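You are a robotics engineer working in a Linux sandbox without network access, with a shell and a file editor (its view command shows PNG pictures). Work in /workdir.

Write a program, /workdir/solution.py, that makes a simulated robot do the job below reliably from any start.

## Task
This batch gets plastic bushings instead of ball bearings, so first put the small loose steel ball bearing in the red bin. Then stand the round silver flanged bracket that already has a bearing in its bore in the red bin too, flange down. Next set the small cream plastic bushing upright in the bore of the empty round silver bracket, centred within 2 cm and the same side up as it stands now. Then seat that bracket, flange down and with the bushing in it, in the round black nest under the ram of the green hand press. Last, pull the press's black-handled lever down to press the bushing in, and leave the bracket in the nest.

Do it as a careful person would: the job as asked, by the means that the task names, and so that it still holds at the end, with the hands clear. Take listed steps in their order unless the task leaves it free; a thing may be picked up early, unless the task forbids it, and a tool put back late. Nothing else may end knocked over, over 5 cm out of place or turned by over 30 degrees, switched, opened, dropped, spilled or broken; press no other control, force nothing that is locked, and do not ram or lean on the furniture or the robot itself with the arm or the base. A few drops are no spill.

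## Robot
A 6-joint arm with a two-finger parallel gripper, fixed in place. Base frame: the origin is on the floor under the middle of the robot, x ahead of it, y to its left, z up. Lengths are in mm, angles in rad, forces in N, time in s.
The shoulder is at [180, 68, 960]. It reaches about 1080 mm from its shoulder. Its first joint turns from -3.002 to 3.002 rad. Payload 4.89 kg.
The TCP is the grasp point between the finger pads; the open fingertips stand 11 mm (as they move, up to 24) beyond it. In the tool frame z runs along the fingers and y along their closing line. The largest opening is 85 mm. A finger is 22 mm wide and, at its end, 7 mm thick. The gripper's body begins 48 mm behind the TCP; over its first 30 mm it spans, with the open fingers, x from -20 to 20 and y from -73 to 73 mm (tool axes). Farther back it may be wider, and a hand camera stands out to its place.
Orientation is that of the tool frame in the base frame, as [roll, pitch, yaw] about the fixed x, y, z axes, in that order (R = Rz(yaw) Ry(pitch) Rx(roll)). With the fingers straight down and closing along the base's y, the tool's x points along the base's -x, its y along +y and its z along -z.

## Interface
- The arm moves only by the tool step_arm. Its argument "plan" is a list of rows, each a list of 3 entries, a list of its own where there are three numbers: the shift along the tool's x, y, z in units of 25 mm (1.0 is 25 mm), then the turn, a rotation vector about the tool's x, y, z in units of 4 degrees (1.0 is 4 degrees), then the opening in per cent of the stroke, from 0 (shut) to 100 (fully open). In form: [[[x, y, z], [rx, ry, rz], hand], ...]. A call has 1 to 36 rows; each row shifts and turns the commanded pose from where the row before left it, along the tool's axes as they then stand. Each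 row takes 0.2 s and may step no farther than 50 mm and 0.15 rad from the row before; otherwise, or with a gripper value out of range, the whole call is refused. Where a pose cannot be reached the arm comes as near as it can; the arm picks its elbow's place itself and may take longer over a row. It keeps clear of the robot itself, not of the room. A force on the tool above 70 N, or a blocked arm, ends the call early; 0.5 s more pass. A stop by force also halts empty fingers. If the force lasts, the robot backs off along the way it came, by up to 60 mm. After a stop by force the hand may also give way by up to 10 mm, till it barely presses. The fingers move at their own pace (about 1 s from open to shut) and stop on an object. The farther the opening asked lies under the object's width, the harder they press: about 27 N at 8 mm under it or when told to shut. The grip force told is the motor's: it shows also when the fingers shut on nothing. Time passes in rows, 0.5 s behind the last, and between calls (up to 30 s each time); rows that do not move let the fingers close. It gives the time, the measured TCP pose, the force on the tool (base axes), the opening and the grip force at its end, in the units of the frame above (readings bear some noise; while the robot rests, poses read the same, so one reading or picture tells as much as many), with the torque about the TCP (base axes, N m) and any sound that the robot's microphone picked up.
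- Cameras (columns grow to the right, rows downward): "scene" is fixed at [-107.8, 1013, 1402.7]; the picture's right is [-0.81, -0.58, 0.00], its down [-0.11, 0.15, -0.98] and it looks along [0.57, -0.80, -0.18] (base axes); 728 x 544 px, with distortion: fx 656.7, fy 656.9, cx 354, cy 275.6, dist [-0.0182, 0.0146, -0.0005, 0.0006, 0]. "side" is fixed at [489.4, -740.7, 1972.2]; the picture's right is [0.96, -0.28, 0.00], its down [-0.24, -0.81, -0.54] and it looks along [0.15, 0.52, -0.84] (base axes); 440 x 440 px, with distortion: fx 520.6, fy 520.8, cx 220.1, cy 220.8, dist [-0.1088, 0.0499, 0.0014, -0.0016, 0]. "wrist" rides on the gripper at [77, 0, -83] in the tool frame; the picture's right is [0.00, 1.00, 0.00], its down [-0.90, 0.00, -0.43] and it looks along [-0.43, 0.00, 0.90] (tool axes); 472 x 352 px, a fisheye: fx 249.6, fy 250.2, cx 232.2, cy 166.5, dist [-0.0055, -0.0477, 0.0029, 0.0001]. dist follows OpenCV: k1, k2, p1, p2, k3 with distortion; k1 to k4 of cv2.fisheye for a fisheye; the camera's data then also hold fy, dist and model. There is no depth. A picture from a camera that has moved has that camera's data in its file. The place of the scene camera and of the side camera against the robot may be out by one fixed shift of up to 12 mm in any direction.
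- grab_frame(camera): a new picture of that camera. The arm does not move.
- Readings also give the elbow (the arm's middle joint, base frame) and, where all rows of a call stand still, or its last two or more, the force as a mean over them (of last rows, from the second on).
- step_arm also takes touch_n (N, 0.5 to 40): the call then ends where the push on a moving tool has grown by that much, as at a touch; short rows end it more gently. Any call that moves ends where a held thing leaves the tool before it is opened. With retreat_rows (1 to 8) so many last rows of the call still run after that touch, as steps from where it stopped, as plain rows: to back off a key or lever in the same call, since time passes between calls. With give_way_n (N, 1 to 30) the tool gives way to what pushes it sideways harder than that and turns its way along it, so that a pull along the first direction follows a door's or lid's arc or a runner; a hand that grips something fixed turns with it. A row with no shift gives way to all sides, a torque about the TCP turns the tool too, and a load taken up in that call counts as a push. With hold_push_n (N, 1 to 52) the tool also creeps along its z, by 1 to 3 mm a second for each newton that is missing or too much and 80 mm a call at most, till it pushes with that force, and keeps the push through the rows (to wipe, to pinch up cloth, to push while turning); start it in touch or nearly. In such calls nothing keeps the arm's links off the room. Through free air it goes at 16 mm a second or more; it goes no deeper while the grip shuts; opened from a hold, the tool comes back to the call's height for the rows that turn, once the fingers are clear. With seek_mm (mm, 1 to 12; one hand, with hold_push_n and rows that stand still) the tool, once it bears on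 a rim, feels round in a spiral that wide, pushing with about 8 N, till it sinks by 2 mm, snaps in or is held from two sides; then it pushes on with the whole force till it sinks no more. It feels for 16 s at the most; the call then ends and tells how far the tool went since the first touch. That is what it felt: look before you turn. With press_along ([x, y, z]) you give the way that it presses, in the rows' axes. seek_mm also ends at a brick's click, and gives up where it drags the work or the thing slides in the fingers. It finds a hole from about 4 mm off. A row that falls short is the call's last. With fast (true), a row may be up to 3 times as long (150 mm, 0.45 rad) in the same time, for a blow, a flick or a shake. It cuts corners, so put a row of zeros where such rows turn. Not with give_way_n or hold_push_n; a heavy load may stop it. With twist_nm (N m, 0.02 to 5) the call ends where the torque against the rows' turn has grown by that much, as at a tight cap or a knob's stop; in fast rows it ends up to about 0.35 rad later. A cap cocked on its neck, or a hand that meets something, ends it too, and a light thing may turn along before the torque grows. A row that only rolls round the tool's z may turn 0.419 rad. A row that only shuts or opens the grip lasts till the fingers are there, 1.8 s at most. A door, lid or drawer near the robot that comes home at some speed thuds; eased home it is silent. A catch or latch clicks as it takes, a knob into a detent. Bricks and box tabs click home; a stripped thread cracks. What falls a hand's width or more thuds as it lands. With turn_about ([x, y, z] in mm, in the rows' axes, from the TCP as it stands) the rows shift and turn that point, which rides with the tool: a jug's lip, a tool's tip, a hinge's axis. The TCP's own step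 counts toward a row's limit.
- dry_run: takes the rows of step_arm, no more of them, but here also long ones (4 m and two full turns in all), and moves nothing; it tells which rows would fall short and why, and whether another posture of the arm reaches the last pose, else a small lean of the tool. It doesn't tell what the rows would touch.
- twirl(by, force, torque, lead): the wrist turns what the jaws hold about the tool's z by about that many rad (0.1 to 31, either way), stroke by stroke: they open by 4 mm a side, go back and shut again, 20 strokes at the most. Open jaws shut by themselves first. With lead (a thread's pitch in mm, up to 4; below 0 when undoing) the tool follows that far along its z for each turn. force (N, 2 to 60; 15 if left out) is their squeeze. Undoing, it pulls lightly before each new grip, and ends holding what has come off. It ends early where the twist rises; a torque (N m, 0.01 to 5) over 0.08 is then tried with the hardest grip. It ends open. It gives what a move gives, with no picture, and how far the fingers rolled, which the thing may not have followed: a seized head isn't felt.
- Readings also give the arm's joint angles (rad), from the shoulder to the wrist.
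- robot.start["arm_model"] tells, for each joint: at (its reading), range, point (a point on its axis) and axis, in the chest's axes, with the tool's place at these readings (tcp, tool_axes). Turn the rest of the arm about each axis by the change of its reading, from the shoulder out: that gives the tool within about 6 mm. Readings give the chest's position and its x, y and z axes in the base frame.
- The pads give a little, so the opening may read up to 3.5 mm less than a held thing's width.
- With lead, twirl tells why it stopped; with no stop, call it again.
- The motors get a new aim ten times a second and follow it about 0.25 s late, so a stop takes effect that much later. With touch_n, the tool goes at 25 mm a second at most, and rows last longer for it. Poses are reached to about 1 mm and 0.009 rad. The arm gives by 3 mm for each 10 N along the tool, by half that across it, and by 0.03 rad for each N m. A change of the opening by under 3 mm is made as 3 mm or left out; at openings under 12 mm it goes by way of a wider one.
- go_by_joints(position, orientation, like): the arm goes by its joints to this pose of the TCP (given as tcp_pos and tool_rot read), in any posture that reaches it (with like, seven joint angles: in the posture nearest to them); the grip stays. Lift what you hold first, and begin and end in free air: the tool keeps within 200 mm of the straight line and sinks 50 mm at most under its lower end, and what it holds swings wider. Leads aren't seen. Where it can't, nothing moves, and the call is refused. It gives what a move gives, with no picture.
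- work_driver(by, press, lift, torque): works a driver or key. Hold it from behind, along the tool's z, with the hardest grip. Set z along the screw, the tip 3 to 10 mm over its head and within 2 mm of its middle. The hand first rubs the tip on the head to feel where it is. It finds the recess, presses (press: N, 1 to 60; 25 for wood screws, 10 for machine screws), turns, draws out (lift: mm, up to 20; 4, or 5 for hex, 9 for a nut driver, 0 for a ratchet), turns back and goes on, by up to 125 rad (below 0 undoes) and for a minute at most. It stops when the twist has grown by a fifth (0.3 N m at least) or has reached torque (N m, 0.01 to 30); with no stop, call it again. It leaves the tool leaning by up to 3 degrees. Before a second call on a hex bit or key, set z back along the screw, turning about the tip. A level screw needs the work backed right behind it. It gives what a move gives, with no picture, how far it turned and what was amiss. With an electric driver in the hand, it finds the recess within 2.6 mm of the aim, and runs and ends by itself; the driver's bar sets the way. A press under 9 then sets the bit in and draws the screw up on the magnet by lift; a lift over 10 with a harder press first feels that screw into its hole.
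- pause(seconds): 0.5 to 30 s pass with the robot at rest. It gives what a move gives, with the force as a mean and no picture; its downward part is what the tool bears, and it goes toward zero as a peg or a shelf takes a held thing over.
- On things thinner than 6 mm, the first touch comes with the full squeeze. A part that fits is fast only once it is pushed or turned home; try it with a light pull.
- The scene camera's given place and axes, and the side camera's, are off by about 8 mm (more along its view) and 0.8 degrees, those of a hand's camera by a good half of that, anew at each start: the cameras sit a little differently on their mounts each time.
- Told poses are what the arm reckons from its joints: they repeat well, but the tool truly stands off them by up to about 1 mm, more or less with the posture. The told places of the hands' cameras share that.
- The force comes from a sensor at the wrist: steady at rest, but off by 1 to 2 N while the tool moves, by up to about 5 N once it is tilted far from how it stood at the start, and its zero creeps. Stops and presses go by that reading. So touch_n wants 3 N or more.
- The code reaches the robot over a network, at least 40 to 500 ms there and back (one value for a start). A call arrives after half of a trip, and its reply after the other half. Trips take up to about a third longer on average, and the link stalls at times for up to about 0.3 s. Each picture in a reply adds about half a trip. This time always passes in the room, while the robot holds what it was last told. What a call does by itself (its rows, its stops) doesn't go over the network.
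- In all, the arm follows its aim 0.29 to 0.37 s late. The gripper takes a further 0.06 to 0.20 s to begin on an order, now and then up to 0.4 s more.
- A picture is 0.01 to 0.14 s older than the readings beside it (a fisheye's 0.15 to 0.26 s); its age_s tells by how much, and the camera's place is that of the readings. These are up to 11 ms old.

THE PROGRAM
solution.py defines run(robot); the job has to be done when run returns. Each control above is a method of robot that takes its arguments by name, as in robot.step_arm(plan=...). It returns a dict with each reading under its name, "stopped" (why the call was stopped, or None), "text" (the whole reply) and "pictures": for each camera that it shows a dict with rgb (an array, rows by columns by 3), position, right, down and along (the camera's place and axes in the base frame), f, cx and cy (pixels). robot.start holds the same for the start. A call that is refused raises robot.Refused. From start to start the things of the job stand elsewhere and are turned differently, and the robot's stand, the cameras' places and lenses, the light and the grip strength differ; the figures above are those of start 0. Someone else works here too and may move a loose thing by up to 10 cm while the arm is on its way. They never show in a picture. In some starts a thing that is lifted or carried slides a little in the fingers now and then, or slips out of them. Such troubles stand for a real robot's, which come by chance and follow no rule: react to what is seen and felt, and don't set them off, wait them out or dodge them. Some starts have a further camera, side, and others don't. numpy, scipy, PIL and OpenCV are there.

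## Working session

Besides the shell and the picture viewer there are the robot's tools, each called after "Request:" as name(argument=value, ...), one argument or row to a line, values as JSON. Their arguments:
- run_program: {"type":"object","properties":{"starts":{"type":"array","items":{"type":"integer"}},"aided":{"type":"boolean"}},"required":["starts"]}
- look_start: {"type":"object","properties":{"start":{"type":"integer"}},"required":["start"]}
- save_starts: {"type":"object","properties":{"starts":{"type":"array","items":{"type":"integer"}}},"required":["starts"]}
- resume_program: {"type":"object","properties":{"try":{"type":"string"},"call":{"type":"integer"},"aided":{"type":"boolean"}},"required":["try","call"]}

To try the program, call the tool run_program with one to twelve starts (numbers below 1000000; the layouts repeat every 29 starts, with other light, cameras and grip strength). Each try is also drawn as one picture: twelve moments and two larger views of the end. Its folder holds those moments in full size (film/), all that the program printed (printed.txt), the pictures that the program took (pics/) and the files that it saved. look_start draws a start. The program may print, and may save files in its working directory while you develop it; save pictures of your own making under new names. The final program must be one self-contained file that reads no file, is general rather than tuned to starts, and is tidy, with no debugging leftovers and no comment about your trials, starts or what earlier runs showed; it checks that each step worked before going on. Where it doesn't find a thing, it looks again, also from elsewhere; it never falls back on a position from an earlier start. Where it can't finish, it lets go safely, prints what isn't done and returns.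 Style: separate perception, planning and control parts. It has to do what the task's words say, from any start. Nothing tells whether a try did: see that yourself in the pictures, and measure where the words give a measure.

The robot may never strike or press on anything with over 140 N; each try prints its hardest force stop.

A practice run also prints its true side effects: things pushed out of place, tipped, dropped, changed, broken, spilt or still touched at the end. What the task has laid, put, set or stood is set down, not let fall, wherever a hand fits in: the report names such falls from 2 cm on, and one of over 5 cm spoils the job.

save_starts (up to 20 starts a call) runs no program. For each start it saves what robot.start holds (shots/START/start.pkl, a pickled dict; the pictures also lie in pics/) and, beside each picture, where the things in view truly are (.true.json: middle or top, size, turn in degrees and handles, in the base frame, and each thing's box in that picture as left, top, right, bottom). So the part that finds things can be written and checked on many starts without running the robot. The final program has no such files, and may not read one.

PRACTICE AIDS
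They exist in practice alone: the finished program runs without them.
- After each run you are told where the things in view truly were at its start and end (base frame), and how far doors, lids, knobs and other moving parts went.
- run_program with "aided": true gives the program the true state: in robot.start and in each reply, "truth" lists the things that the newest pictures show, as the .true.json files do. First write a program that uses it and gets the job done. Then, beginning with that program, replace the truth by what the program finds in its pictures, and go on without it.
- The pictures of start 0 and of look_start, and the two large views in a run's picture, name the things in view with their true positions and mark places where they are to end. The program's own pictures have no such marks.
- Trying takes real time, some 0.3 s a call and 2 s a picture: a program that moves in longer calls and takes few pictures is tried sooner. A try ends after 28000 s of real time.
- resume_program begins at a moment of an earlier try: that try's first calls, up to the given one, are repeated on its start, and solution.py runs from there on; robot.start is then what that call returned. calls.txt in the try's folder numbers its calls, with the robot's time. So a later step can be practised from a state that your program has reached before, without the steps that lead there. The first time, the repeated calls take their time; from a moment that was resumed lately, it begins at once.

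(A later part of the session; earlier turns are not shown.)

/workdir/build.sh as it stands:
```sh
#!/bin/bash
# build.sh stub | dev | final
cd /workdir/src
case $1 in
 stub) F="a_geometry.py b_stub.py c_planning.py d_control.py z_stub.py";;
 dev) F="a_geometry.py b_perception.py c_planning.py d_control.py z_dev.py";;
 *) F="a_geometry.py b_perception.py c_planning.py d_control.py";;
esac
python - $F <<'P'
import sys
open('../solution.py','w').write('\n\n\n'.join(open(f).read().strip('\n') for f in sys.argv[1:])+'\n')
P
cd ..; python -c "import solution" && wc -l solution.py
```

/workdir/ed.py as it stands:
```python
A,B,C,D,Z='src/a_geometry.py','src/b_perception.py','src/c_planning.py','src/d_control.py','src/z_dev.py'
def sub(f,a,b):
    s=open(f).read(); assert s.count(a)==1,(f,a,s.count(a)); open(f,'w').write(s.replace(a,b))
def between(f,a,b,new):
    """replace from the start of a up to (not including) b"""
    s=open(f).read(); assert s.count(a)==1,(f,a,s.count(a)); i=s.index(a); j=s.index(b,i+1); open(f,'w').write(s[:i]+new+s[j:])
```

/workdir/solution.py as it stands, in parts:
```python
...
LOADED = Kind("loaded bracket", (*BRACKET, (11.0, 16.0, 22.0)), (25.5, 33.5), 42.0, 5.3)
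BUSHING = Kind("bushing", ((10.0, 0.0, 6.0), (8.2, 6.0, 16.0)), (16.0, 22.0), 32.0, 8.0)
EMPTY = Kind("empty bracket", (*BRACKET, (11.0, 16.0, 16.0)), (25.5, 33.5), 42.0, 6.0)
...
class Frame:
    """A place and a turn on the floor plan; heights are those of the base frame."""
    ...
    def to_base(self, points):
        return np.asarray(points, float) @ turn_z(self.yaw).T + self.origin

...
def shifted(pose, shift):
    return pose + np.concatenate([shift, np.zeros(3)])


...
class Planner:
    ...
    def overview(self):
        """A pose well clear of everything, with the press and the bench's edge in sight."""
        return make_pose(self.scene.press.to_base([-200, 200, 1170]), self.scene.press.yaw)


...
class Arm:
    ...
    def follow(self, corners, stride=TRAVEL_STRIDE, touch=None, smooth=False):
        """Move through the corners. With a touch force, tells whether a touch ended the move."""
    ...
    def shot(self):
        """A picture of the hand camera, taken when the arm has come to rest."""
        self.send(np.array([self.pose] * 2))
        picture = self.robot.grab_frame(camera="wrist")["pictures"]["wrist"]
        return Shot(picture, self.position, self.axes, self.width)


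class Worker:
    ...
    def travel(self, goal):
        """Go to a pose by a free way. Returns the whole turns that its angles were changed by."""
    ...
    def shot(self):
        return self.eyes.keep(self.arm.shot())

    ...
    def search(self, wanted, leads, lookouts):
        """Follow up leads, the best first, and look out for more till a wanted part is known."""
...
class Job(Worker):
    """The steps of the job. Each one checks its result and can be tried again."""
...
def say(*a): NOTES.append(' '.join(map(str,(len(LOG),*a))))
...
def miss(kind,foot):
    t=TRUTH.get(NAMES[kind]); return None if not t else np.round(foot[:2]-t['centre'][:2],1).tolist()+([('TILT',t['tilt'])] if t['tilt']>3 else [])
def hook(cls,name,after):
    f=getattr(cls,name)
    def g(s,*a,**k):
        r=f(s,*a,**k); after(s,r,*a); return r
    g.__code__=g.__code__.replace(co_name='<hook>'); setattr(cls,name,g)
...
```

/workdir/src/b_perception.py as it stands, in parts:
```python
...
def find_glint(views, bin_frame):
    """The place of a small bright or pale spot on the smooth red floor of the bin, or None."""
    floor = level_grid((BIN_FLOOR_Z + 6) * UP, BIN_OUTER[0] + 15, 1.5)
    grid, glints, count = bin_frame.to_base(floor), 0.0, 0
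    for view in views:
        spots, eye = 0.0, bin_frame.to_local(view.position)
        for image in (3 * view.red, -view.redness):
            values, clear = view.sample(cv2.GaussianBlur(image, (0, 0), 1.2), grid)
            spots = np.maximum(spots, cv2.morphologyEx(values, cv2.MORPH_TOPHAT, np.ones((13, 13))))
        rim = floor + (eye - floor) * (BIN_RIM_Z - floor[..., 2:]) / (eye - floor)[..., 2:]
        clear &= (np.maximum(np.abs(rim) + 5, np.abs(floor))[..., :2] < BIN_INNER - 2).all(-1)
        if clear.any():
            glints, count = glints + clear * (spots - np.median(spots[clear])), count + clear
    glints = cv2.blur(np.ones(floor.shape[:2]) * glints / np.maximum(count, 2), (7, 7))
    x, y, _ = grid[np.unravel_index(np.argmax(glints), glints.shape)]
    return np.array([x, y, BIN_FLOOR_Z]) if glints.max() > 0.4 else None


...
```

```bash
cd /workdir && python - <<'E'
from ed import *
sub(B,"    grid, glints, count = bin_frame.to_base(floor), 0.0, 0\n","    grid, (glints, count) = bin_frame.to_base(floor), np.zeros((2, *floor.shape[:2]))\n")
sub(B,"""            glints, count = glints + clear * (spots - np.median(spots[clear])), count + clear
    glints = cv2.blur(np.ones(floor.shape[:2]) * glints / np.maximum(count, 2), (7, 7))
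""","""            glints += clear * (spots - np.median(spots[clear]))
            count += clear
    glints = cv2.blur(glints / np.maximum(count, 2), (7, 7))
""")
sub(B,"glints.max() > 0.4 ","glints.max() > 0.55 ")
E
cat > src/z_edge.py <<'E'
KINDS=(LOADED,BUSHING,EMPTY)
def _fb(s):
    s.arm.follow([shifted(s.arm.pose,[-60,0,60])]); s.arm.follow([shifted(s.arm.pose,[-250,0,40])])
    s.scene.press=Frame(740.,-380.,0.); s.travel(s.planner.overview()); s.eyes.press_shots=[s.shot()]
Job.find_bench=_fb
hook(Worker,'lies_in_bin',lambda s,r,k:say('GLINT',r,r and miss(k,s.scene.parts[k.fallen])))
E
./build.sh dev && cat src/z_edge.py >> solution.py; grep -n "" runs/028_start112/calls.txt | sed -n 64,74p | cut -c1-200
```

```text
2136 solution.py
64:64 142.3 s step_arm
65:65 143.8 s step_arm
66:66 145.8 s step_arm
67:67 151.5 s step_arm
68:68 152.7 s step_arm
69:69 154.2 s step_arm
70:70 156.1 s step_arm
71:71 157.2 s step_arm
72:72 157.3 s grab_frame
73:73 164.2 s step_arm
74:74 165.4 s step_arm
```

Request:
resume_program(
  try="028_start112",
  call=69,
  aided=true,
)

```text
start 112: the program ran to its end; ended at 449 s after 129 calls; force stops 0; side effects: none; picture: runs/029_start112/film.png
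truly, at the start (base frame, mm): ball bearing middle [784.0, -283.0, 754.0], turned -100.0 degrees; red reject bin middle [950.0, -98.0, 787.0], turned -76.0 degrees; loaded bearing bracket middle [934.0, -266.0, 758.0], turned 60.0 degrees; red reject bin top [950.0, -98.0, 753.0], turned -76.0 degrees; drive coupling middle [660.0, -134.0, 758.0], turned 176.0 degrees; bearing bracket middle [767.0, -20.0, 758.0], turned 106.0 degrees; line press nest top [740.0, -380.0, 800.0], turned -90.0 degrees; line press lever middle [799.0, -434.0, 1265.0], turned to -0.0 degrees (shut 0.0, open 100.0)
truly, at the end (base frame, mm): ball bearing middle [931.0, -18.0, 764.0], turned -151.0 degrees; red reject bin middle [950.0, -98.0, 787.0], turned -76.0 degrees; loaded bearing bracket middle [965.0, -95.0, 762.0], turned 106.0 degrees; red reject bin top [950.0, -98.0, 753.0], turned -76.0 degrees; drive coupling middle [740.0, -381.0, 812.0], turned 155.0 degrees; bearing bracket middle [739.0, -381.0, 808.0], turned 73.0 degrees; line press nest top [740.0, -380.0, 800.0], turned -90.0 degrees; line press lever middle [799.0, -434.0, 1265.0], turned to -0.0 degrees (shut 0.0, open 100.0); line press ram middle [740.0, -380.0, 1025.0], slid to 0.0 (shut 0.0, open 40.0); voltage source power switch middle [936.0, -325.0, 1326.0], turned to -0.0 degrees (shut 0.0, open 50.0)
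truly, parts that move: line press lever turns from 0 (shut) to 100 (open) degrees: -0 at the start, -0 to 91.6 on the way, -0 at the end; line press ram slides from 0 (shut) to 40 (open) mm: 0 at the start, 0 to 36.7 on the way, 0 at the end; ball bearing slides from 0 (shut) to 6 (open) mm: 0 at the start, 0 to 0 on the way, 0 at the end; voltage source power switch turns from 0 (shut) to 50 (open) degrees: -0 at the start, -0 to -0 on the way, -0 at the end; power meter power switch turns from 0 (shut) to 50 (open) degrees: -0 at the start, -0 to -0 on the way, -0 at the end; voltage source dial turns from 0 (shut) to 240 (open) degrees: 0 at the start, 0 to 0 on the way, 0 at the end
The job is done.
```

```bash
cd /workdir && grep -n "GLINT\|TROUBLE" runs/029_start112/notes.txt; ./build.sh final; awk 'length>100{print FILENAME": "FNR}' solution.py; python - <<'E'
import ast,re,collections
s=open('solution.py').read(); t=ast.parse(s)
names=collections.Counter(re.findall(r'[A-Za-z_]\w*',s))
defs=[n.name for n in ast.walk(t) if isinstance(n,(ast.FunctionDef,ast.ClassDef))]
defs+=[x.id for n in t.body if isinstance(n,ast.Assign) for tg in n.targets for x in ast.walk(tg) if isinstance(x,ast.Name)]
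defs+=[x.attr for x in ast.walk(t) if isinstance(x,ast.Attribute) and isinstance(x.ctx,ast.Store)]
print('used once:',[d for d in set(defs) if names[d]<2])
print([l for l in s.splitlines() if re.search(r'\b(truth|trial|start \d|debug|TODO|pickle|open\()',l)])
E
python -m pyflakes solution.py 2>&1 | head; cp solution.py runs/sol_030.py
```

```text
12:27 GLINT True [-2.8, 2.6, ('TILT', 90)]
2079 solution.py
used once: []
[]
python3.13: No module named pyflakes
```

Request:
run_program(
  starts=[310,311,312,313,314,316,317,318,319,334,335,344],
)

```text
start 310: the program ran to its end; ended at 382 s after 155 calls; force stops 0; side effects: none; picture: runs/030_start310/film.png
truly, at the start (base frame, mm): ball bearing middle [900.0, -157.0, 754.0], turned -174.0 degrees; red reject bin middle [924.0, 8.0, 787.0], turned -152.0 degrees; loaded bearing bracket middle [682.0, -17.0, 758.0], turned -132.0 degrees; red reject bin top [924.0, 8.0, 753.0], turned -152.0 degrees; drive coupling middle [738.0, 56.0, 758.0], turned 169.0 degrees; bearing bracket middle [760.0, 8.0, 758.0], turned -1.0 degrees; line press nest top [740.0, -380.0, 800.0], turned -90.0 degrees; line press lever middle [799.0, -434.0, 1265.0], turned to -0.0 degrees (shut 0.0, open 100.0)
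truly, at the end (base frame, mm): ball bearing middle [953.0, 3.0, 758.0], turned -118.0 degrees; red reject bin middle [924.0, 8.0, 787.0], turned -152.0 degrees; loaded bearing bracket middle [900.0, 11.0, 762.0], turned -125.0 degrees; red reject bin top [924.0, 8.0, 753.0], turned -152.0 degrees; drive coupling middle [741.0, -378.0, 812.0], turned -179.0 degrees; bearing bracket middle [740.0, -378.0, 808.0], turned -34.0 degrees; line press nest top [740.0, -380.0, 800.0], turned -90.0 degrees; line press lever middle [799.0, -434.0, 1265.0], turned to -0.0 degrees (shut 0.0, open 100.0); line press ram middle [740.0, -380.0, 1025.0], slid to 0.0 (shut 0.0, open 40.0)
truly, parts that move: line press lever turns from 0 (shut) to 100 (open) degrees: -0 at the start, -0 to 91.5 on the way, -0 at the end; line press ram slides from 0 (shut) to 40 (open) mm: 0 at the start, 0 to 36.6 on the way, 0 at the end; ball bearing slides from 0 (shut) to 6 (open) mm: 0 at the start, 0 to 0 on the way, 0 at the end; power meter power switch turns from 0 (shut) to 50 (open) degrees: -0 at the start, -0 to -0 on the way, -0 at the end; voltage source dial turns from 0 (shut) to 240 (open) degrees: 0 at the start, 0 to 0 on the way, 0 at the end
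Trying to put the ball bearing in the bin: the ball bearing is not where it was.
The job is done.

start 311: the program ran to its end; ended at 371 s after 162 calls; force stops 0; side effects: none; picture: runs/030_start311/film.png
truly, at the start (base frame, mm): ball bearing middle [974.0, -135.0, 754.0], turned 90.0 degrees; red reject bin middle [889.0, -25.0, 787.0], turned 6.0 degrees; loaded bearing bracket middle [712.0, -25.0, 758.0], turned -119.0 degrees; red reject bin top [889.0, -25.0, 753.0], turned 6.0 degrees; drive coupling middle [793.0, 198.0, 758.0], turned -131.0 degrees; bearing bracket middle [719.0, -105.0, 758.0], turned 61.0 degrees; line press nest top [740.0, -380.0, 800.0], turned -90.0 degrees; line press lever middle [799.0, -434.0, 1265.0], turned to -0.0 degrees (shut 0.0, open 100.0)
truly, at the end (base frame, mm): ball bearing middle [918.0, -43.0, 758.0], turned 148.0 degrees; red reject bin middle [889.0, -25.0, 787.0], turned 7.0 degrees; loaded bearing bracket middle [869.0, -12.0, 762.0], turned -147.0 degrees; red reject bin top [889.0, -25.0, 753.0], turned 7.0 degrees; drive coupling middle [741.0, -380.0, 812.0], turned 176.0 degrees; bearing bracket middle [740.0, -379.0, 808.0], turned 46.0 degrees; line press nest top [740.0, -380.0, 800.0], turned -90.0 degrees; line press lever middle [799.0, -434.0, 1265.0], turned to -0.0 degrees (shut 0.0, open 100.0); line press ram middle [740.0, -380.0, 1025.0], slid to 0.0 (shut 0.0, open 40.0); voltage source power switch middle [936.0, -325.0, 1326.0], turned to -0.0 degrees (shut 0.0, open 50.0)
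truly, parts that move: line press lever turns from 0 (shut) to 100 (open) degrees: -0 at the start, -0 to 91.9 on the way, -0 at the end; line press ram slides from 0 (shut) to 40 (open) mm: 0 at the start, 0 to 36.7 on the way, 0 at the end; ball bearing slides from 0 (shut) to 6 (open) mm: 0 at the start, 0 to 0 on the way, 0 at the end; voltage source power switch turns from 0 (shut) to 50 (open) degrees: -0 at the start, -0 to -0 on the way, -0 at the end; power meter power switch turns from 0 (shut) to 50 (open) degrees: -0 at the start, -0 to -0 on the way, -0 at the end; voltage source dial turns from 0 (shut) to 240 (open) degrees: 0 at the start, 0 to 0 on the way, 0 at the end
Trying to put the ball bearing in the bin: the fingers have lost their hold.
The job is done.

start 312: the program ran to its end; ended at 346 s after 160 calls; force stops 0; side effects: none; picture: runs/030_start312/film.png
truly, at the start (base frame, mm): ball bearing middle [980.0, -183.0, 754.0], turned 54.0 degrees; red reject bin middle [940.0, 57.0, 787.0], turned -104.0 degrees; loaded bearing bracket middle [783.0, -1.0, 758.0], turned -171.0 degrees; red reject bin top [940.0, 57.0, 753.0], turned -104.0 degrees; drive coupling middle [692.0, -37.0, 758.0], turned 30.0 degrees; bearing bracket middle [707.0, -96.0, 758.0], turned -68.0 degrees; line press nest top [740.0, -380.0, 800.0], turned -90.0 degrees; line press lever middle [799.0, -434.0, 1265.0], turned to -0.0 degrees (shut 0.0, open 100.0)
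truly, at the end (base frame, mm): ball bearing middle [965.0, 77.0, 758.0], turned 74.0 degrees; red reject bin middle [940.0, 57.0, 787.0], turned -104.0 degrees; loaded bearing bracket middle [920.0, 40.0, 762.0], turned -156.0 degrees; red reject bin top [940.0, 57.0, 753.0], turned -104.0 degrees; drive coupling middle [740.0, -380.0, 812.0], turned -19.0 degrees; bearing bracket middle [739.0, -380.0, 808.0], turned -84.0 degrees; line press nest top [740.0, -380.0, 800.0], turned -90.0 degrees; line press lever middle [799.0, -434.0, 1265.0], turned to -0.0 degrees (shut 0.0, open 100.0); line press ram middle [740.0, -380.0, 1025.0], slid to 0.0 (shut 0.0, open 40.0)
truly, parts that move: line press lever turns from 0 (shut) to 100 (open) degrees: -0 at the start, -0 to 91.9 on the way, -0 at the end; line press ram slides from 0 (shut) to 40 (open) mm: 0 at the start, 0 to 36.8 on the way, 0 at the end; ball bearing slides from 0 (shut) to 6 (open) mm: 0 at the start, 0 to 0 on the way, 0 at the end; power meter power switch turns from 0 (shut) to 50 (open) degrees: -0 at the start, -0 to -0 on the way, -0 at the end; voltage source dial turns from 0 (shut) to 240 (open) degrees: 0 at the start, 0 to 0 on the way, 0 at the end
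Trying to set the bushing in the empty bracket: the bushing is not where it was.
The job is done.

start 313: the program ran to its end; ended at 369 s after 161 calls; force stops 0; side effects: none; picture: runs/030_start313/film.png
truly, at the start (base frame, mm): ball bearing middle [641.0, 338.0, 754.0], turned -179.0 degrees; red reject bin middle [650.0, 619.0, 787.0], turned -35.0 degrees; loaded bearing bracket middle [783.0, 511.0, 758.0], turned -98.0 degrees; red reject bin top [650.0, 619.0, 753.0], turned -35.0 degrees; drive coupling middle [484.0, 626.0, 758.0], turned -54.0 degrees; bearing bracket middle [730.0, 402.0, 758.0], turned 148.0 degrees; line press nest top [792.0, 255.0, 800.0], turned -45.0 degrees; line press lever middle [872.0, 258.0, 1265.0], turned to -0.0 degrees (shut 0.0, open 100.0)
truly, at the end (base frame, mm): ball bearing middle [620.0, 617.0, 758.0], turned -162.0 degrees; red reject bin middle [650.0, 619.0, 787.0], turned -35.0 degrees; loaded bearing bracket middle [676.0, 620.0, 762.0], turned -71.0 degrees; red reject bin top [650.0, 619.0, 753.0], turned -35.0 degrees; drive coupling middle [790.0, 257.0, 812.0], turned -100.0 degrees; bearing bracket middle [790.0, 256.0, 808.0], turned 129.0 degrees; line press nest top [792.0, 255.0, 800.0], turned -45.0 degrees; line press lever middle [872.0, 258.0, 1265.0], turned to -0.0 degrees (shut 0.0, open 100.0); line press ram middle [792.0, 255.0, 1025.0], slid to 0.0 (shut 0.0, open 40.0); voltage source power switch middle [892.0, 432.0, 1326.0], turned to -0.0 degrees (shut 0.0, open 50.0)
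truly, parts that move: line press lever turns from 0 (shut) to 100 (open) degrees: -0 at the start, -0 to 91.7 on the way, -0 at the end; line press ram slides from 0 (shut) to 40 (open) mm: 0 at the start, 0 to 36.7 on the way, 0 at the end; ball bearing slides from 0 (shut) to 6 (open) mm: 0 at the start, 0 to 0 on the way, 0 at the end; voltage source power switch turns from 0 (shut) to 50 (open) degrees: -0 at the start, -0 to -0 on the way, -0 at the end; voltage source dial turns from 0 (shut) to 240 (open) degrees: 0 at the start, 0 to 0 on the way, 0 at the end
Trying to set the bushing in the empty bracket: the bushing is not where it was.
The job is done.

start 314: the program ran to its end; ended at 368 s after 142 calls; force stops 0; side effects: none; picture: runs/030_start314/film.png
truly, at the start (base frame, mm): ball bearing middle [625.0, 621.0, 754.0], turned 39.0 degrees; red reject bin middle [734.0, 502.0, 787.0], turned 153.0 degrees; loaded bearing bracket middle [557.0, 420.0, 758.0], turned 36.0 degrees; red reject bin top [734.0, 502.0, 753.0], turned 153.0 degrees; drive coupling middle [332.0, 599.0, 758.0], turned 140.0 degrees; bearing bracket middle [472.0, 598.0, 758.0], turned 112.0 degrees; line press nest top [792.0, 255.0, 800.0], turned -45.0 degrees; line press lever middle [872.0, 258.0, 1265.0], turned to -0.0 degrees (shut 0.0, open 100.0)
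truly, at the end (base frame, mm): ball bearing middle [724.0, 533.0, 758.0], turned -5.0 degrees; red reject bin middle [734.0, 502.0, 787.0], turned 153.0 degrees; loaded bearing bracket middle [746.0, 479.0, 762.0], turned 38.0 degrees; red reject bin top [734.0, 502.0, 753.0], turned 153.0 degrees; drive coupling middle [791.0, 255.0, 812.0], turned 86.0 degrees; bearing bracket middle [791.0, 255.0, 808.0], turned 71.0 degrees; line press nest top [792.0, 255.0, 800.0], turned -45.0 degrees; line press lever middle [872.0, 258.0, 1265.0], turned to -0.0 degrees (shut 0.0, open 100.0); line press ram middle [792.0, 255.0, 1025.0], slid to 0.0 (shut 0.0, open 40.0)
truly, parts that move: line press lever turns from 0 (shut) to 100 (open) degrees: -0 at the start, -0 to 91.7 on the way, -0 at the end; line press ram slides from 0 (shut) to 40 (open) mm: 0 at the start, 0 to 36.7 on the way, 0 at the end; ball bearing slides from 0 (shut) to 6 (open) mm: 0 at the start, 0 to 0 on the way, 0 at the end; power meter power switch turns from 0 (shut) to 50 (open) degrees: -0 at the start, -0 to -0 on the way, -0 at the end; voltage source dial turns from 0 (shut) to 240 (open) degrees: 0 at the start, 0 to 0 on the way, 0 at the end
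The job is done.

start 316: the program ran to its end; ended at 355 s after 155 calls; force stops 0; side effects: none; picture: runs/030_start316/film.png
truly, at the start (base frame, mm): ball bearing middle [686.0, -5.0, 754.0], turned 4.0 degrees; red reject bin middle [942.0, -25.0, 787.0], turned -80.0 degrees; loaded bearing bracket middle [784.0, -124.0, 758.0], turned -177.0 degrees; red reject bin top [942.0, -25.0, 753.0], turned -80.0 degrees; drive coupling middle [776.0, 45.0, 758.0], turned 43.0 degrees; bearing bracket middle [675.0, 72.0, 758.0], turned -62.0 degrees; line press nest top [740.0, -380.0, 800.0], turned -90.0 degrees; line press lever middle [799.0, -434.0, 1265.0], turned to -0.0 degrees (shut 0.0, open 100.0)
truly, at the end (base frame, mm): ball bearing middle [919.0, -5.0, 758.0], turned -5.0 degrees; red reject bin middle [942.0, -25.0, 787.0], turned -80.0 degrees; loaded bearing bracket middle [959.0, -43.0, 762.0], turned -163.0 degrees; red reject bin top [942.0, -25.0, 753.0], turned -80.0 degrees; drive coupling middle [740.0, -380.0, 812.0], turned 18.0 degrees; bearing bracket middle [740.0, -380.0, 808.0], turned -94.0 degrees; line press nest top [740.0, -380.0, 800.0], turned -90.0 degrees; line press lever middle [799.0, -434.0, 1265.0], turned to -0.0 degrees (shut 0.0, open 100.0); line press ram middle [740.0, -380.0, 1025.0], slid to 0.0 (shut 0.0, open 40.0); voltage source power switch middle [936.0, -325.0, 1326.0], turned to -0.0 degrees (shut 0.0, open 50.0)
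truly, parts that move: line press lever turns from 0 (shut) to 100 (open) degrees: -0 at the start, -0 to 92 on the way, -0 at the end; line press ram slides from 0 (shut) to 40 (open) mm: 0 at the start, 0 to 36.8 on the way, 0 at the end; ball bearing slides from 0 (shut) to 6 (open) mm: 0 at the start, 0 to 0 on the way, 0 at the end; voltage source power switch turns from 0 (shut) to 50 (open) degrees: -0 at the start, -0 to -0 on the way, -0 at the end; power meter power switch turns from 0 (shut) to 50 (open) degrees: -0 at the start, -0 to -0 on the way, -0 at the end; voltage source dial turns from 0 (shut) to 240 (open) degrees: 0 at the start, 0 to 0 on the way, 0 at the end
Trying to put the ball bearing in the bin: the ball bearing is not where it was.
The job is done.

start 317: the program ran to its end; ended at 346 s after 145 calls; force stops 0; side effects: none; picture: runs/030_start317/film.png
truly, at the start (base frame, mm): ball bearing middle [903.0, 6.0, 754.0], turned -133.0 degrees; red reject bin middle [972.0, -229.0, 787.0], turned -1.0 degrees; loaded bearing bracket middle [958.0, -60.0, 758.0], turned -50.0 degrees; red reject bin top [972.0, -229.0, 753.0], turned -1.0 degrees; drive coupling middle [766.0, 97.0, 758.0], turned -86.0 degrees; bearing bracket middle [743.0, 32.0, 758.0], turned 14.0 degrees; line press nest top [790.0, -380.0, 800.0], turned -90.0 degrees; line press lever middle [849.0, -434.0, 1265.0], turned to -0.0 degrees (shut 0.0, open 100.0)
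truly, at the end (base frame, mm): ball bearing middle [997.0, -252.0, 758.0], turned -151.0 degrees; red reject bin middle [972.0, -229.0, 787.0], turned -1.0 degrees; loaded bearing bracket middle [952.0, -229.0, 762.0], turned -61.0 degrees; red reject bin top [972.0, -229.0, 753.0], turned -1.0 degrees; drive coupling middle [791.0, -381.0, 812.0], turned -119.0 degrees; bearing bracket middle [791.0, -380.0, 808.0], turned -18.0 degrees; line press nest top [790.0, -380.0, 800.0], turned -90.0 degrees; line press lever middle [849.0, -434.0, 1265.0], turned to -0.0 degrees (shut 0.0, open 100.0); line press ram middle [790.0, -380.0, 1025.0], slid to 0.0 (shut 0.0, open 40.0)
truly, parts that move: line press lever turns from 0 (shut) to 100 (open) degrees: -0 at the start, -0 to 92.2 on the way, -0 at the end; line press ram slides from 0 (shut) to 40 (open) mm: 0 at the start, 0 to 36.9 on the way, 0 at the end; ball bearing slides from 0 (shut) to 6 (open) mm: 0 at the start, 0 to 0 on the way, 0 at the end; power meter power switch turns from 0 (shut) to 50 (open) degrees: -0 at the start, -0 to -0 on the way, -0 at the end; voltage source dial turns from 0 (shut) to 240 (open) degrees: 0 at the start, 0 to 0 on the way, 0 at the end
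The job is done.

start 318: the program ran to its end; ended at 345 s after 161 calls; force stops 0; side effects: none; picture: runs/030_start318/film.png
truly, at the start (base frame, mm): ball bearing middle [839.0, -126.0, 754.0], turned 94.0 degrees; red reject bin middle [979.0, -35.0, 787.0], turned 164.0 degrees; loaded bearing bracket middle [826.0, -251.0, 758.0], turned -30.0 degrees; red reject bin top [979.0, -35.0, 753.0], turned 164.0 degrees; drive coupling middle [791.0, 61.0, 758.0], turned 168.0 degrees; bearing bracket middle [822.0, -29.0, 758.0], turned 12.0 degrees; line press nest top [790.0, -380.0, 800.0], turned -90.0 degrees; line press lever middle [849.0, -434.0, 1265.0], turned to -0.0 degrees (shut 0.0, open 100.0)
truly, at the end (base frame, mm): ball bearing middle [952.0, -50.0, 758.0], turned 102.0 degrees; red reject bin middle [979.0, -35.0, 787.0], turned 164.0 degrees; loaded bearing bracket middle [1003.0, -28.0, 762.0], turned -13.0 degrees; red reject bin top [979.0, -35.0, 753.0], turned 164.0 degrees; drive coupling middle [788.0, -379.0, 812.0], turned 119.0 degrees; bearing bracket middle [790.0, -379.0, 808.0], turned -18.0 degrees; line press nest top [790.0, -380.0, 800.0], turned -90.0 degrees; line press lever middle [849.0, -434.0, 1265.0], turned to -0.0 degrees (shut 0.0, open 100.0); line press ram middle [790.0, -380.0, 1025.0], slid to 0.0 (shut 0.0, open 40.0); voltage source power switch middle [986.0, -325.0, 1326.0], turned to -0.0 degrees (shut 0.0, open 50.0)
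truly, parts that move: line press lever turns from 0 (shut) to 100 (open) degrees: -0 at the start, -0 to 92 on the way, -0 at the end; line press ram slides from 0 (shut) to 40 (open) mm: 0 at the start, 0 to 36.8 on the way, 0 at the end; ball bearing slides from 0 (shut) to 6 (open) mm: 0 at the start, 0 to 0 on the way, 0 at the end; voltage source power switch turns from 0 (shut) to 50 (open) degrees: -0 at the start, -0 to -0 on the way, -0 at the end; power meter power switch turns from 0 (shut) to 50 (open) degrees: -0 at the start, -0 to -0 on the way, -0 at the end; voltage source dial turns from 0 (shut) to 240 (open) degrees: 0 at the start, 0 to 0 on the way, 0 at the end
Trying to set the bushing in the empty bracket: the bushing is not where it was.
The job is done.

start 319: the program ran to its end; ended at 313 s after 143 calls; force stops 0; side effects: none; picture: runs/030_start319/film.png
truly, at the start (base frame, mm): ball bearing middle [925.0, -164.0, 754.0], turned 40.0 degrees; red reject bin middle [909.0, 27.0, 787.0], turned -49.0 degrees; loaded bearing bracket middle [703.0, -221.0, 758.0], turned 66.0 degrees; red reject bin top [909.0, 27.0, 753.0], turned -49.0 degrees; drive coupling middle [793.0, 190.0, 758.0], turned 129.0 degrees; bearing bracket middle [709.0, -33.0, 758.0], turned 88.0 degrees; line press nest top [740.0, -380.0, 800.0], turned -90.0 degrees; line press lever middle [799.0, -434.0, 1265.0], turned to -0.0 degrees (shut 0.0, open 100.0)
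truly, at the end (base frame, mm): ball bearing middle [910.0, 59.0, 758.0], turned 54.0 degrees; red reject bin middle [909.0, 27.0, 787.0], turned -49.0 degrees; loaded bearing bracket middle [912.0, 1.0, 762.0], turned 95.0 degrees; red reject bin top [909.0, 27.0, 753.0], turned -49.0 degrees; drive coupling middle [740.0, -381.0, 812.0], turned 87.0 degrees; bearing bracket middle [741.0, -380.0, 808.0], turned 71.0 degrees; line press nest top [740.0, -380.0, 800.0], turned -90.0 degrees; line press lever middle [799.0, -434.0, 1265.0], turned to -0.0 degrees (shut 0.0, open 100.0); line press ram middle [740.0, -380.0, 1025.0], slid to 0.0 (shut 0.0, open 40.0); voltage source power switch middle [936.0, -325.0, 1326.0], turned to -0.0 degrees (shut 0.0, open 50.0)
truly, parts that move: line press lever turns from 0 (shut) to 100 (open) degrees: -0 at the start, -0 to 91.6 on the way, -0 at the end; line press ram slides from 0 (shut) to 40 (open) mm: 0 at the start, 0 to 36.6 on the way, 0 at the end; ball bearing slides from 0 (shut) to 6 (open) mm: 0 at the start, 0 to 0 on the way, 0 at the end; voltage source power switch turns from 0 (shut) to 50 (open) degrees: -0 at the start, -0 to -0 on the way, -0 at the end; power meter power switch turns from 0 (shut) to 50 (open) degrees: -0 at the start, -0 to -0 on the way, -0 at the end; voltage source dial turns from 0 (shut) to 240 (open) degrees: 0 at the start, 0 to 0 on the way, 0 at the end
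The job is done.

start 334: the program ran to its end; ended at 366 s after 158 calls; force stops 0; side effects: none; picture: runs/030_start334/film.png
truly, at the start (base frame, mm): ball bearing middle [187.0, 876.0, 754.0], turned 178.0 degrees; red reject bin middle [51.0, 731.0, 787.0], turned -95.0 degrees; loaded bearing bracket middle [169.0, 518.0, 758.0], turned 102.0 degrees; red reject bin top [51.0, 731.0, 753.0], turned -95.0 degrees; drive coupling middle [196.0, 603.0, 758.0], turned -47.0 degrees; bearing bracket middle [256.0, 631.0, 758.0], turned -53.0 degrees; line press nest top [382.0, 792.0, 800.0], turned 45.0 degrees; line press lever middle [378.0, 872.0, 1265.0], turned to -0.0 degrees (shut 0.0, open 100.0); power meter power switch middle [-188.0, 499.0, 1326.0], turned to -0.0 degrees (shut 0.0, open 50.0)
truly, at the end (base frame, mm): ball bearing middle [33.0, 757.0, 758.0], turned -175.0 degrees; red reject bin middle [51.0, 731.0, 787.0], turned -95.0 degrees; loaded bearing bracket middle [64.0, 711.0, 762.0], turned 153.0 degrees; red reject bin top [51.0, 731.0, 753.0], turned -95.0 degrees; drive coupling middle [381.0, 792.0, 812.0], turned -42.0 degrees; bearing bracket middle [381.0, 791.0, 808.0], turned -37.0 degrees; line press nest top [382.0, 792.0, 800.0], turned 45.0 degrees; line press lever middle [378.0, 872.0, 1265.0], turned to -0.0 degrees (shut 0.0, open 100.0); line press ram middle [382.0, 792.0, 1025.0], slid to 0.0 (shut 0.0, open 40.0); voltage source power switch middle [204.0, 892.0, 1326.0], turned to -0.0 degrees (shut 0.0, open 50.0)
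truly, parts that move: line press lever turns from 0 (shut) to 100 (open) degrees: -0 at the start, -0 to 91.5 on the way, -0 at the end; power meter power switch turns from 0 (shut) to 50 (open) degrees: -0 at the start, -0 to -0 on the way, -0 at the end; line press ram slides from 0 (shut) to 40 (open) mm: 0 at the start, 0 to 36.6 on the way, 0 at the end; voltage source power switch turns from 0 (shut) to 50 (open) degrees: -0 at the start, -0 to -0 on the way, -0 at the end; ball bearing slides from 0 (shut) to 6 (open) mm: 0 at the start, 0 to 0 on the way, 0 at the end; voltage source dial turns from 0 (shut) to 240 (open) degrees: 0 at the start, 0 to 0 on the way, 0 at the end
Trying to put the ball bearing in the bin: the ball bearing is not where it was.
The job is done.

start 335: the program ran to its end; ended at 550 s after 242 calls; force stops 0; side effects: none; picture: runs/030_start335/film.png
truly, at the start (base frame, mm): ball bearing middle [723.0, -123.0, 754.0], turned 124.0 degrees; red reject bin middle [917.0, -240.0, 787.0], turned -88.0 degrees; loaded bearing bracket middle [743.0, -537.0, 758.0], turned 25.0 degrees; red reject bin top [917.0, -240.0, 753.0], turned -88.0 degrees; drive coupling middle [717.0, 25.0, 758.0], turned -20.0 degrees; bearing bracket middle [792.0, -102.0, 758.0], turned 94.0 degrees; line press nest top [790.0, -430.0, 800.0], turned -90.0 degrees; line press lever middle [849.0, -484.0, 1265.0], turned to -0.0 degrees (shut 0.0, open 100.0)
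truly, at the end (base frame, mm): ball bearing middle [897.0, -217.0, 758.0], turned 125.0 degrees; red reject bin middle [917.0, -240.0, 787.0], turned -88.0 degrees; loaded bearing bracket middle [947.0, -241.0, 762.0], turned -6.0 degrees; red reject bin top [917.0, -240.0, 753.0], turned -88.0 degrees; drive coupling middle [790.0, -432.0, 812.0], turned -49.0 degrees; bearing bracket middle [789.0, -431.0, 808.0], turned 72.0 degrees; line press nest top [790.0, -430.0, 800.0], turned -90.0 degrees; line press lever middle [849.0, -484.0, 1265.0], turned to -0.0 degrees (shut 0.0, open 100.0); line press ram middle [790.0, -430.0, 1025.0], slid to 0.0 (shut 0.0, open 40.0); voltage source power switch middle [986.0, -375.0, 1326.0], turned to -0.0 degrees (shut 0.0, open 50.0)
truly, parts that move: line press lever turns from 0 (shut) to 100 (open) degrees: -0 at the start, -0 to 91.3 on the way, -0 at the end; line press ram slides from 0 (shut) to 40 (open) mm: 0 at the start, 0 to 36.5 on the way, 0 at the end; ball bearing slides from 0 (shut) to 6 (open) mm: 0 at the start, 0 to 0 on the way, 0 at the end; voltage source power switch turns from 0 (shut) to 50 (open) degrees: -0 at the start, -0 to -0 on the way, -0 at the end; power meter power switch turns from 0 (shut) to 50 (open) degrees: -0 at the start, -0 to -0 on the way, -0 at the end; voltage source dial turns from 0 (shut) to 240 (open) degrees: 0 at the start, 0 to 0 on the way, 0 at the end
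Trying to stand the loaded bracket in the bin: the fingers have lost their hold.
Trying to stand the loaded bracket in the bin: the fingers have lost their hold.
Trying to stand the loaded bracket in the bin: the fingers have lost their hold.
Trying to set the bushing in the empty bracket: the bushing is not where it was.
The job is done.

start 344: the program ran to its end; ended at 375 s after 159 calls; force stops 0; side effects: none; picture: runs/030_start344/film.png
truly, at the start (base frame, mm): ball bearing middle [784.0, -283.0, 754.0], turned -100.0 degrees; red reject bin middle [950.0, -98.0, 787.0], turned -76.0 degrees; loaded bearing bracket middle [934.0, -266.0, 758.0], turned 60.0 degrees; red reject bin top [950.0, -98.0, 753.0], turned -76.0 degrees; drive coupling middle [660.0, -134.0, 758.0], turned 176.0 degrees; bearing bracket middle [767.0, -20.0, 758.0], turned 106.0 degrees; line press nest top [740.0, -380.0, 800.0], turned -90.0 degrees; line press lever middle [799.0, -434.0, 1265.0], turned to -0.0 degrees (shut 0.0, open 100.0)
truly, at the end (base frame, mm): ball bearing middle [977.0, -115.0, 758.0], turned -11.0 degrees; red reject bin middle [950.0, -98.0, 787.0], turned -76.0 degrees; loaded bearing bracket middle [954.0, -57.0, 762.0], turned -155.0 degrees; red reject bin top [950.0, -98.0, 753.0], turned -76.0 degrees; drive coupling middle [743.0, -380.0, 812.0], turned 150.0 degrees; bearing bracket middle [741.0, -381.0, 808.0], turned 73.0 degrees; line press nest top [740.0, -380.0, 800.0], turned -90.0 degrees; line press lever middle [799.0, -434.0, 1265.0], turned to -0.0 degrees (shut 0.0, open 100.0); line press ram middle [740.0, -380.0, 1025.0], slid to 0.0 (shut 0.0, open 40.0)
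truly, parts that move: line press lever turns from 0 (shut) to 100 (open) degrees: -0 at the start, -0 to 91.8 on the way, -0 at the end; line press ram slides from 0 (shut) to 40 (open) mm: 0 at the start, 0 to 36.7 on the way, 0 at the end; ball bearing slides from 0 (shut) to 6 (open) mm: 0 at the start, 0 to 0 on the way, 0 at the end; voltage source power switch turns from 0 (shut) to 50 (open) degrees: -0 at the start, -0 to -0 on the way, -0 at the end; power meter power switch turns from 0 (shut) to 50 (open) degrees: -0 at the start, -0 to -0 on the way, -0 at the end; voltage source dial turns from 0 (shut) to 240 (open) degrees: 0 at the start, 0 to 0 on the way, 0 at the end
The job is done.
```

View /workdir/runs/030_start335/film.png

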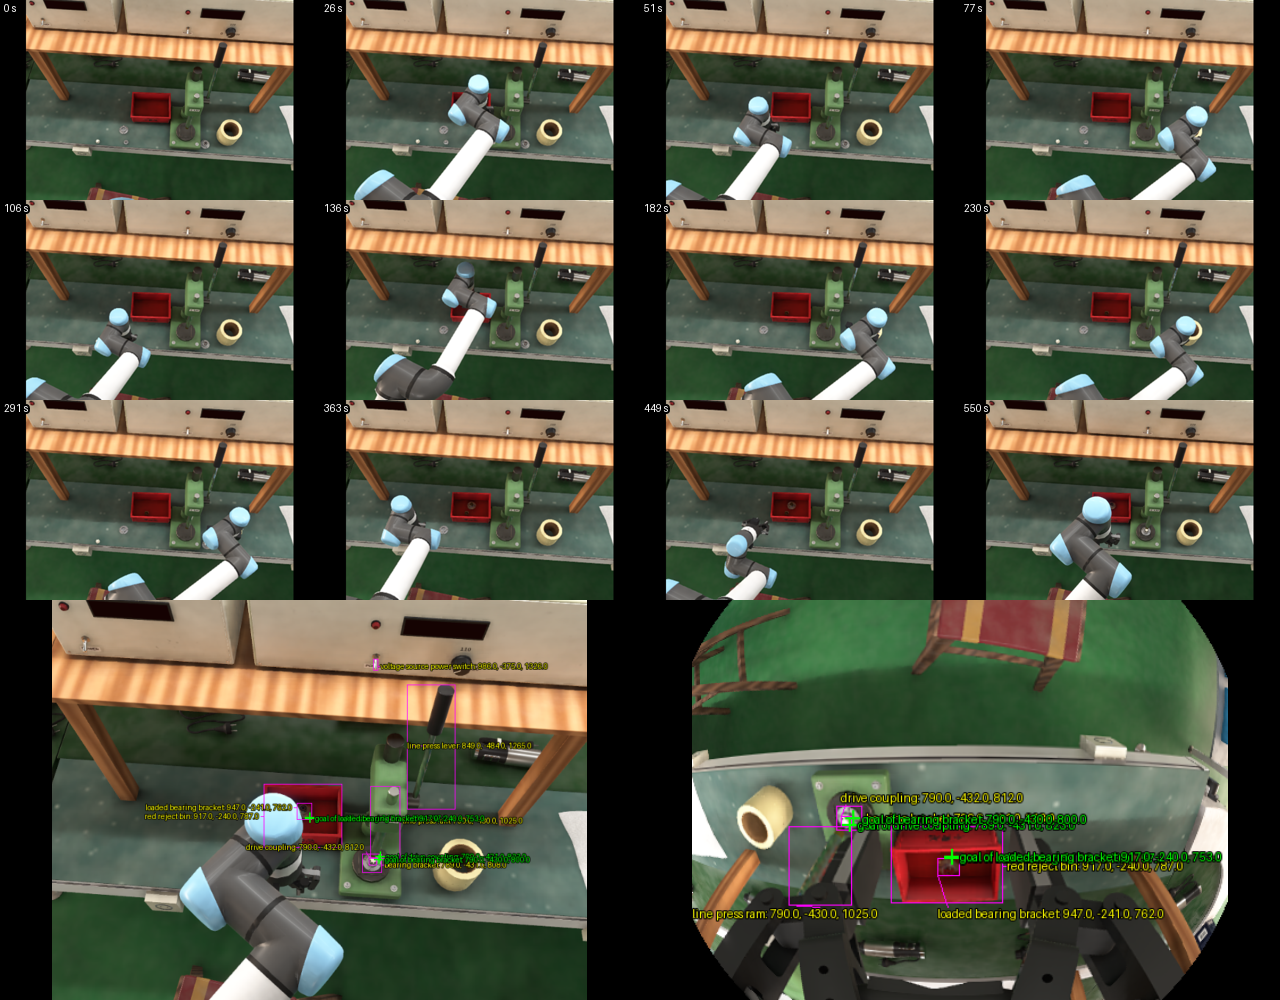

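```bash
cd /workdir; ls runs/030_start312 runs/030_start312/pics | head -90 | tr '\n' ' '; cat wm.py
```

```text
runs/030_start312: calls.txt film film.png pics printed.txt solution.py  runs/030_start312/pics: 000_scene.json 000_scene.png 000_side.json 000_side.png 000_wrist.json 000_wrist.png 003_wrist.json 003_wrist.png 007_wrist.json 007_wrist.png 011_wrist.json 011_wrist.png 015_wrist.json 015_wrist.png 019_wrist.json 019_wrist.png 023_wrist.json 023_wrist.png 027_wrist.json 027_wrist.png 031_wrist.json 031_wrist.png 035_wrist.json 035_wrist.png 038_wrist.json 038_wrist.png 042_wrist.json 042_wrist.png 046_wrist.json 046_wrist.png 053_wrist.json 053_wrist.png 062_wrist.json 062_wrist.png 071_wrist.json 071_wrist.png 075_wrist.json 075_wrist.png 081_wrist.json 081_wrist.png 090_wrist.json 090_wrist.png 099_wrist.json 099_wrist.png 102_wrist.json 102_wrist.png 106_wrist.json 106_wrist.png 112_wrist.json 112_wrist.png 115_wrist.json 115_wrist.png 119_wrist.json 119_wrist.png 122_wrist.json 122_wrist.png 126_wrist.json 126_wrist.png 131_wrist.json 131_wrist.png 139_wrist.json 139_wrist.png 152_wrist.json 152_wrist.png 156_wrist.json 156_wrist.png 161_wrist.json 161_wrist.png 180_wrist.json 180_wrist.png 194_wrist.json 194_wrist.png import sys,glob
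from PIL import Image, ImageDraw
fs=sorted(glob.glob(f'runs/{sys.argv[1]}/pics/*wrist.png'))
want=[int(a) for a in sys.argv[2:]]
sel=[f for f in fs if int(f.split('/')[-1].split('_')[0]) in want]
W=Image.new('RGB',(472*3,352*((len(sel)+2)//3)))
for i,f in enumerate(sel):
    im=Image.open(f).convert('RGB').resize((472,352)); ImageDraw.Draw(im).text((4,4),f.split('/')[-1][:3],fill='yellow'); W.paste(im,(472*(i%3),352*(i//3)))
W.save('v/a.png')
```

```bash
cd /workdir && python wm.py 030_start312 102 106 112 115 119 122
```

```text
(no output)
```

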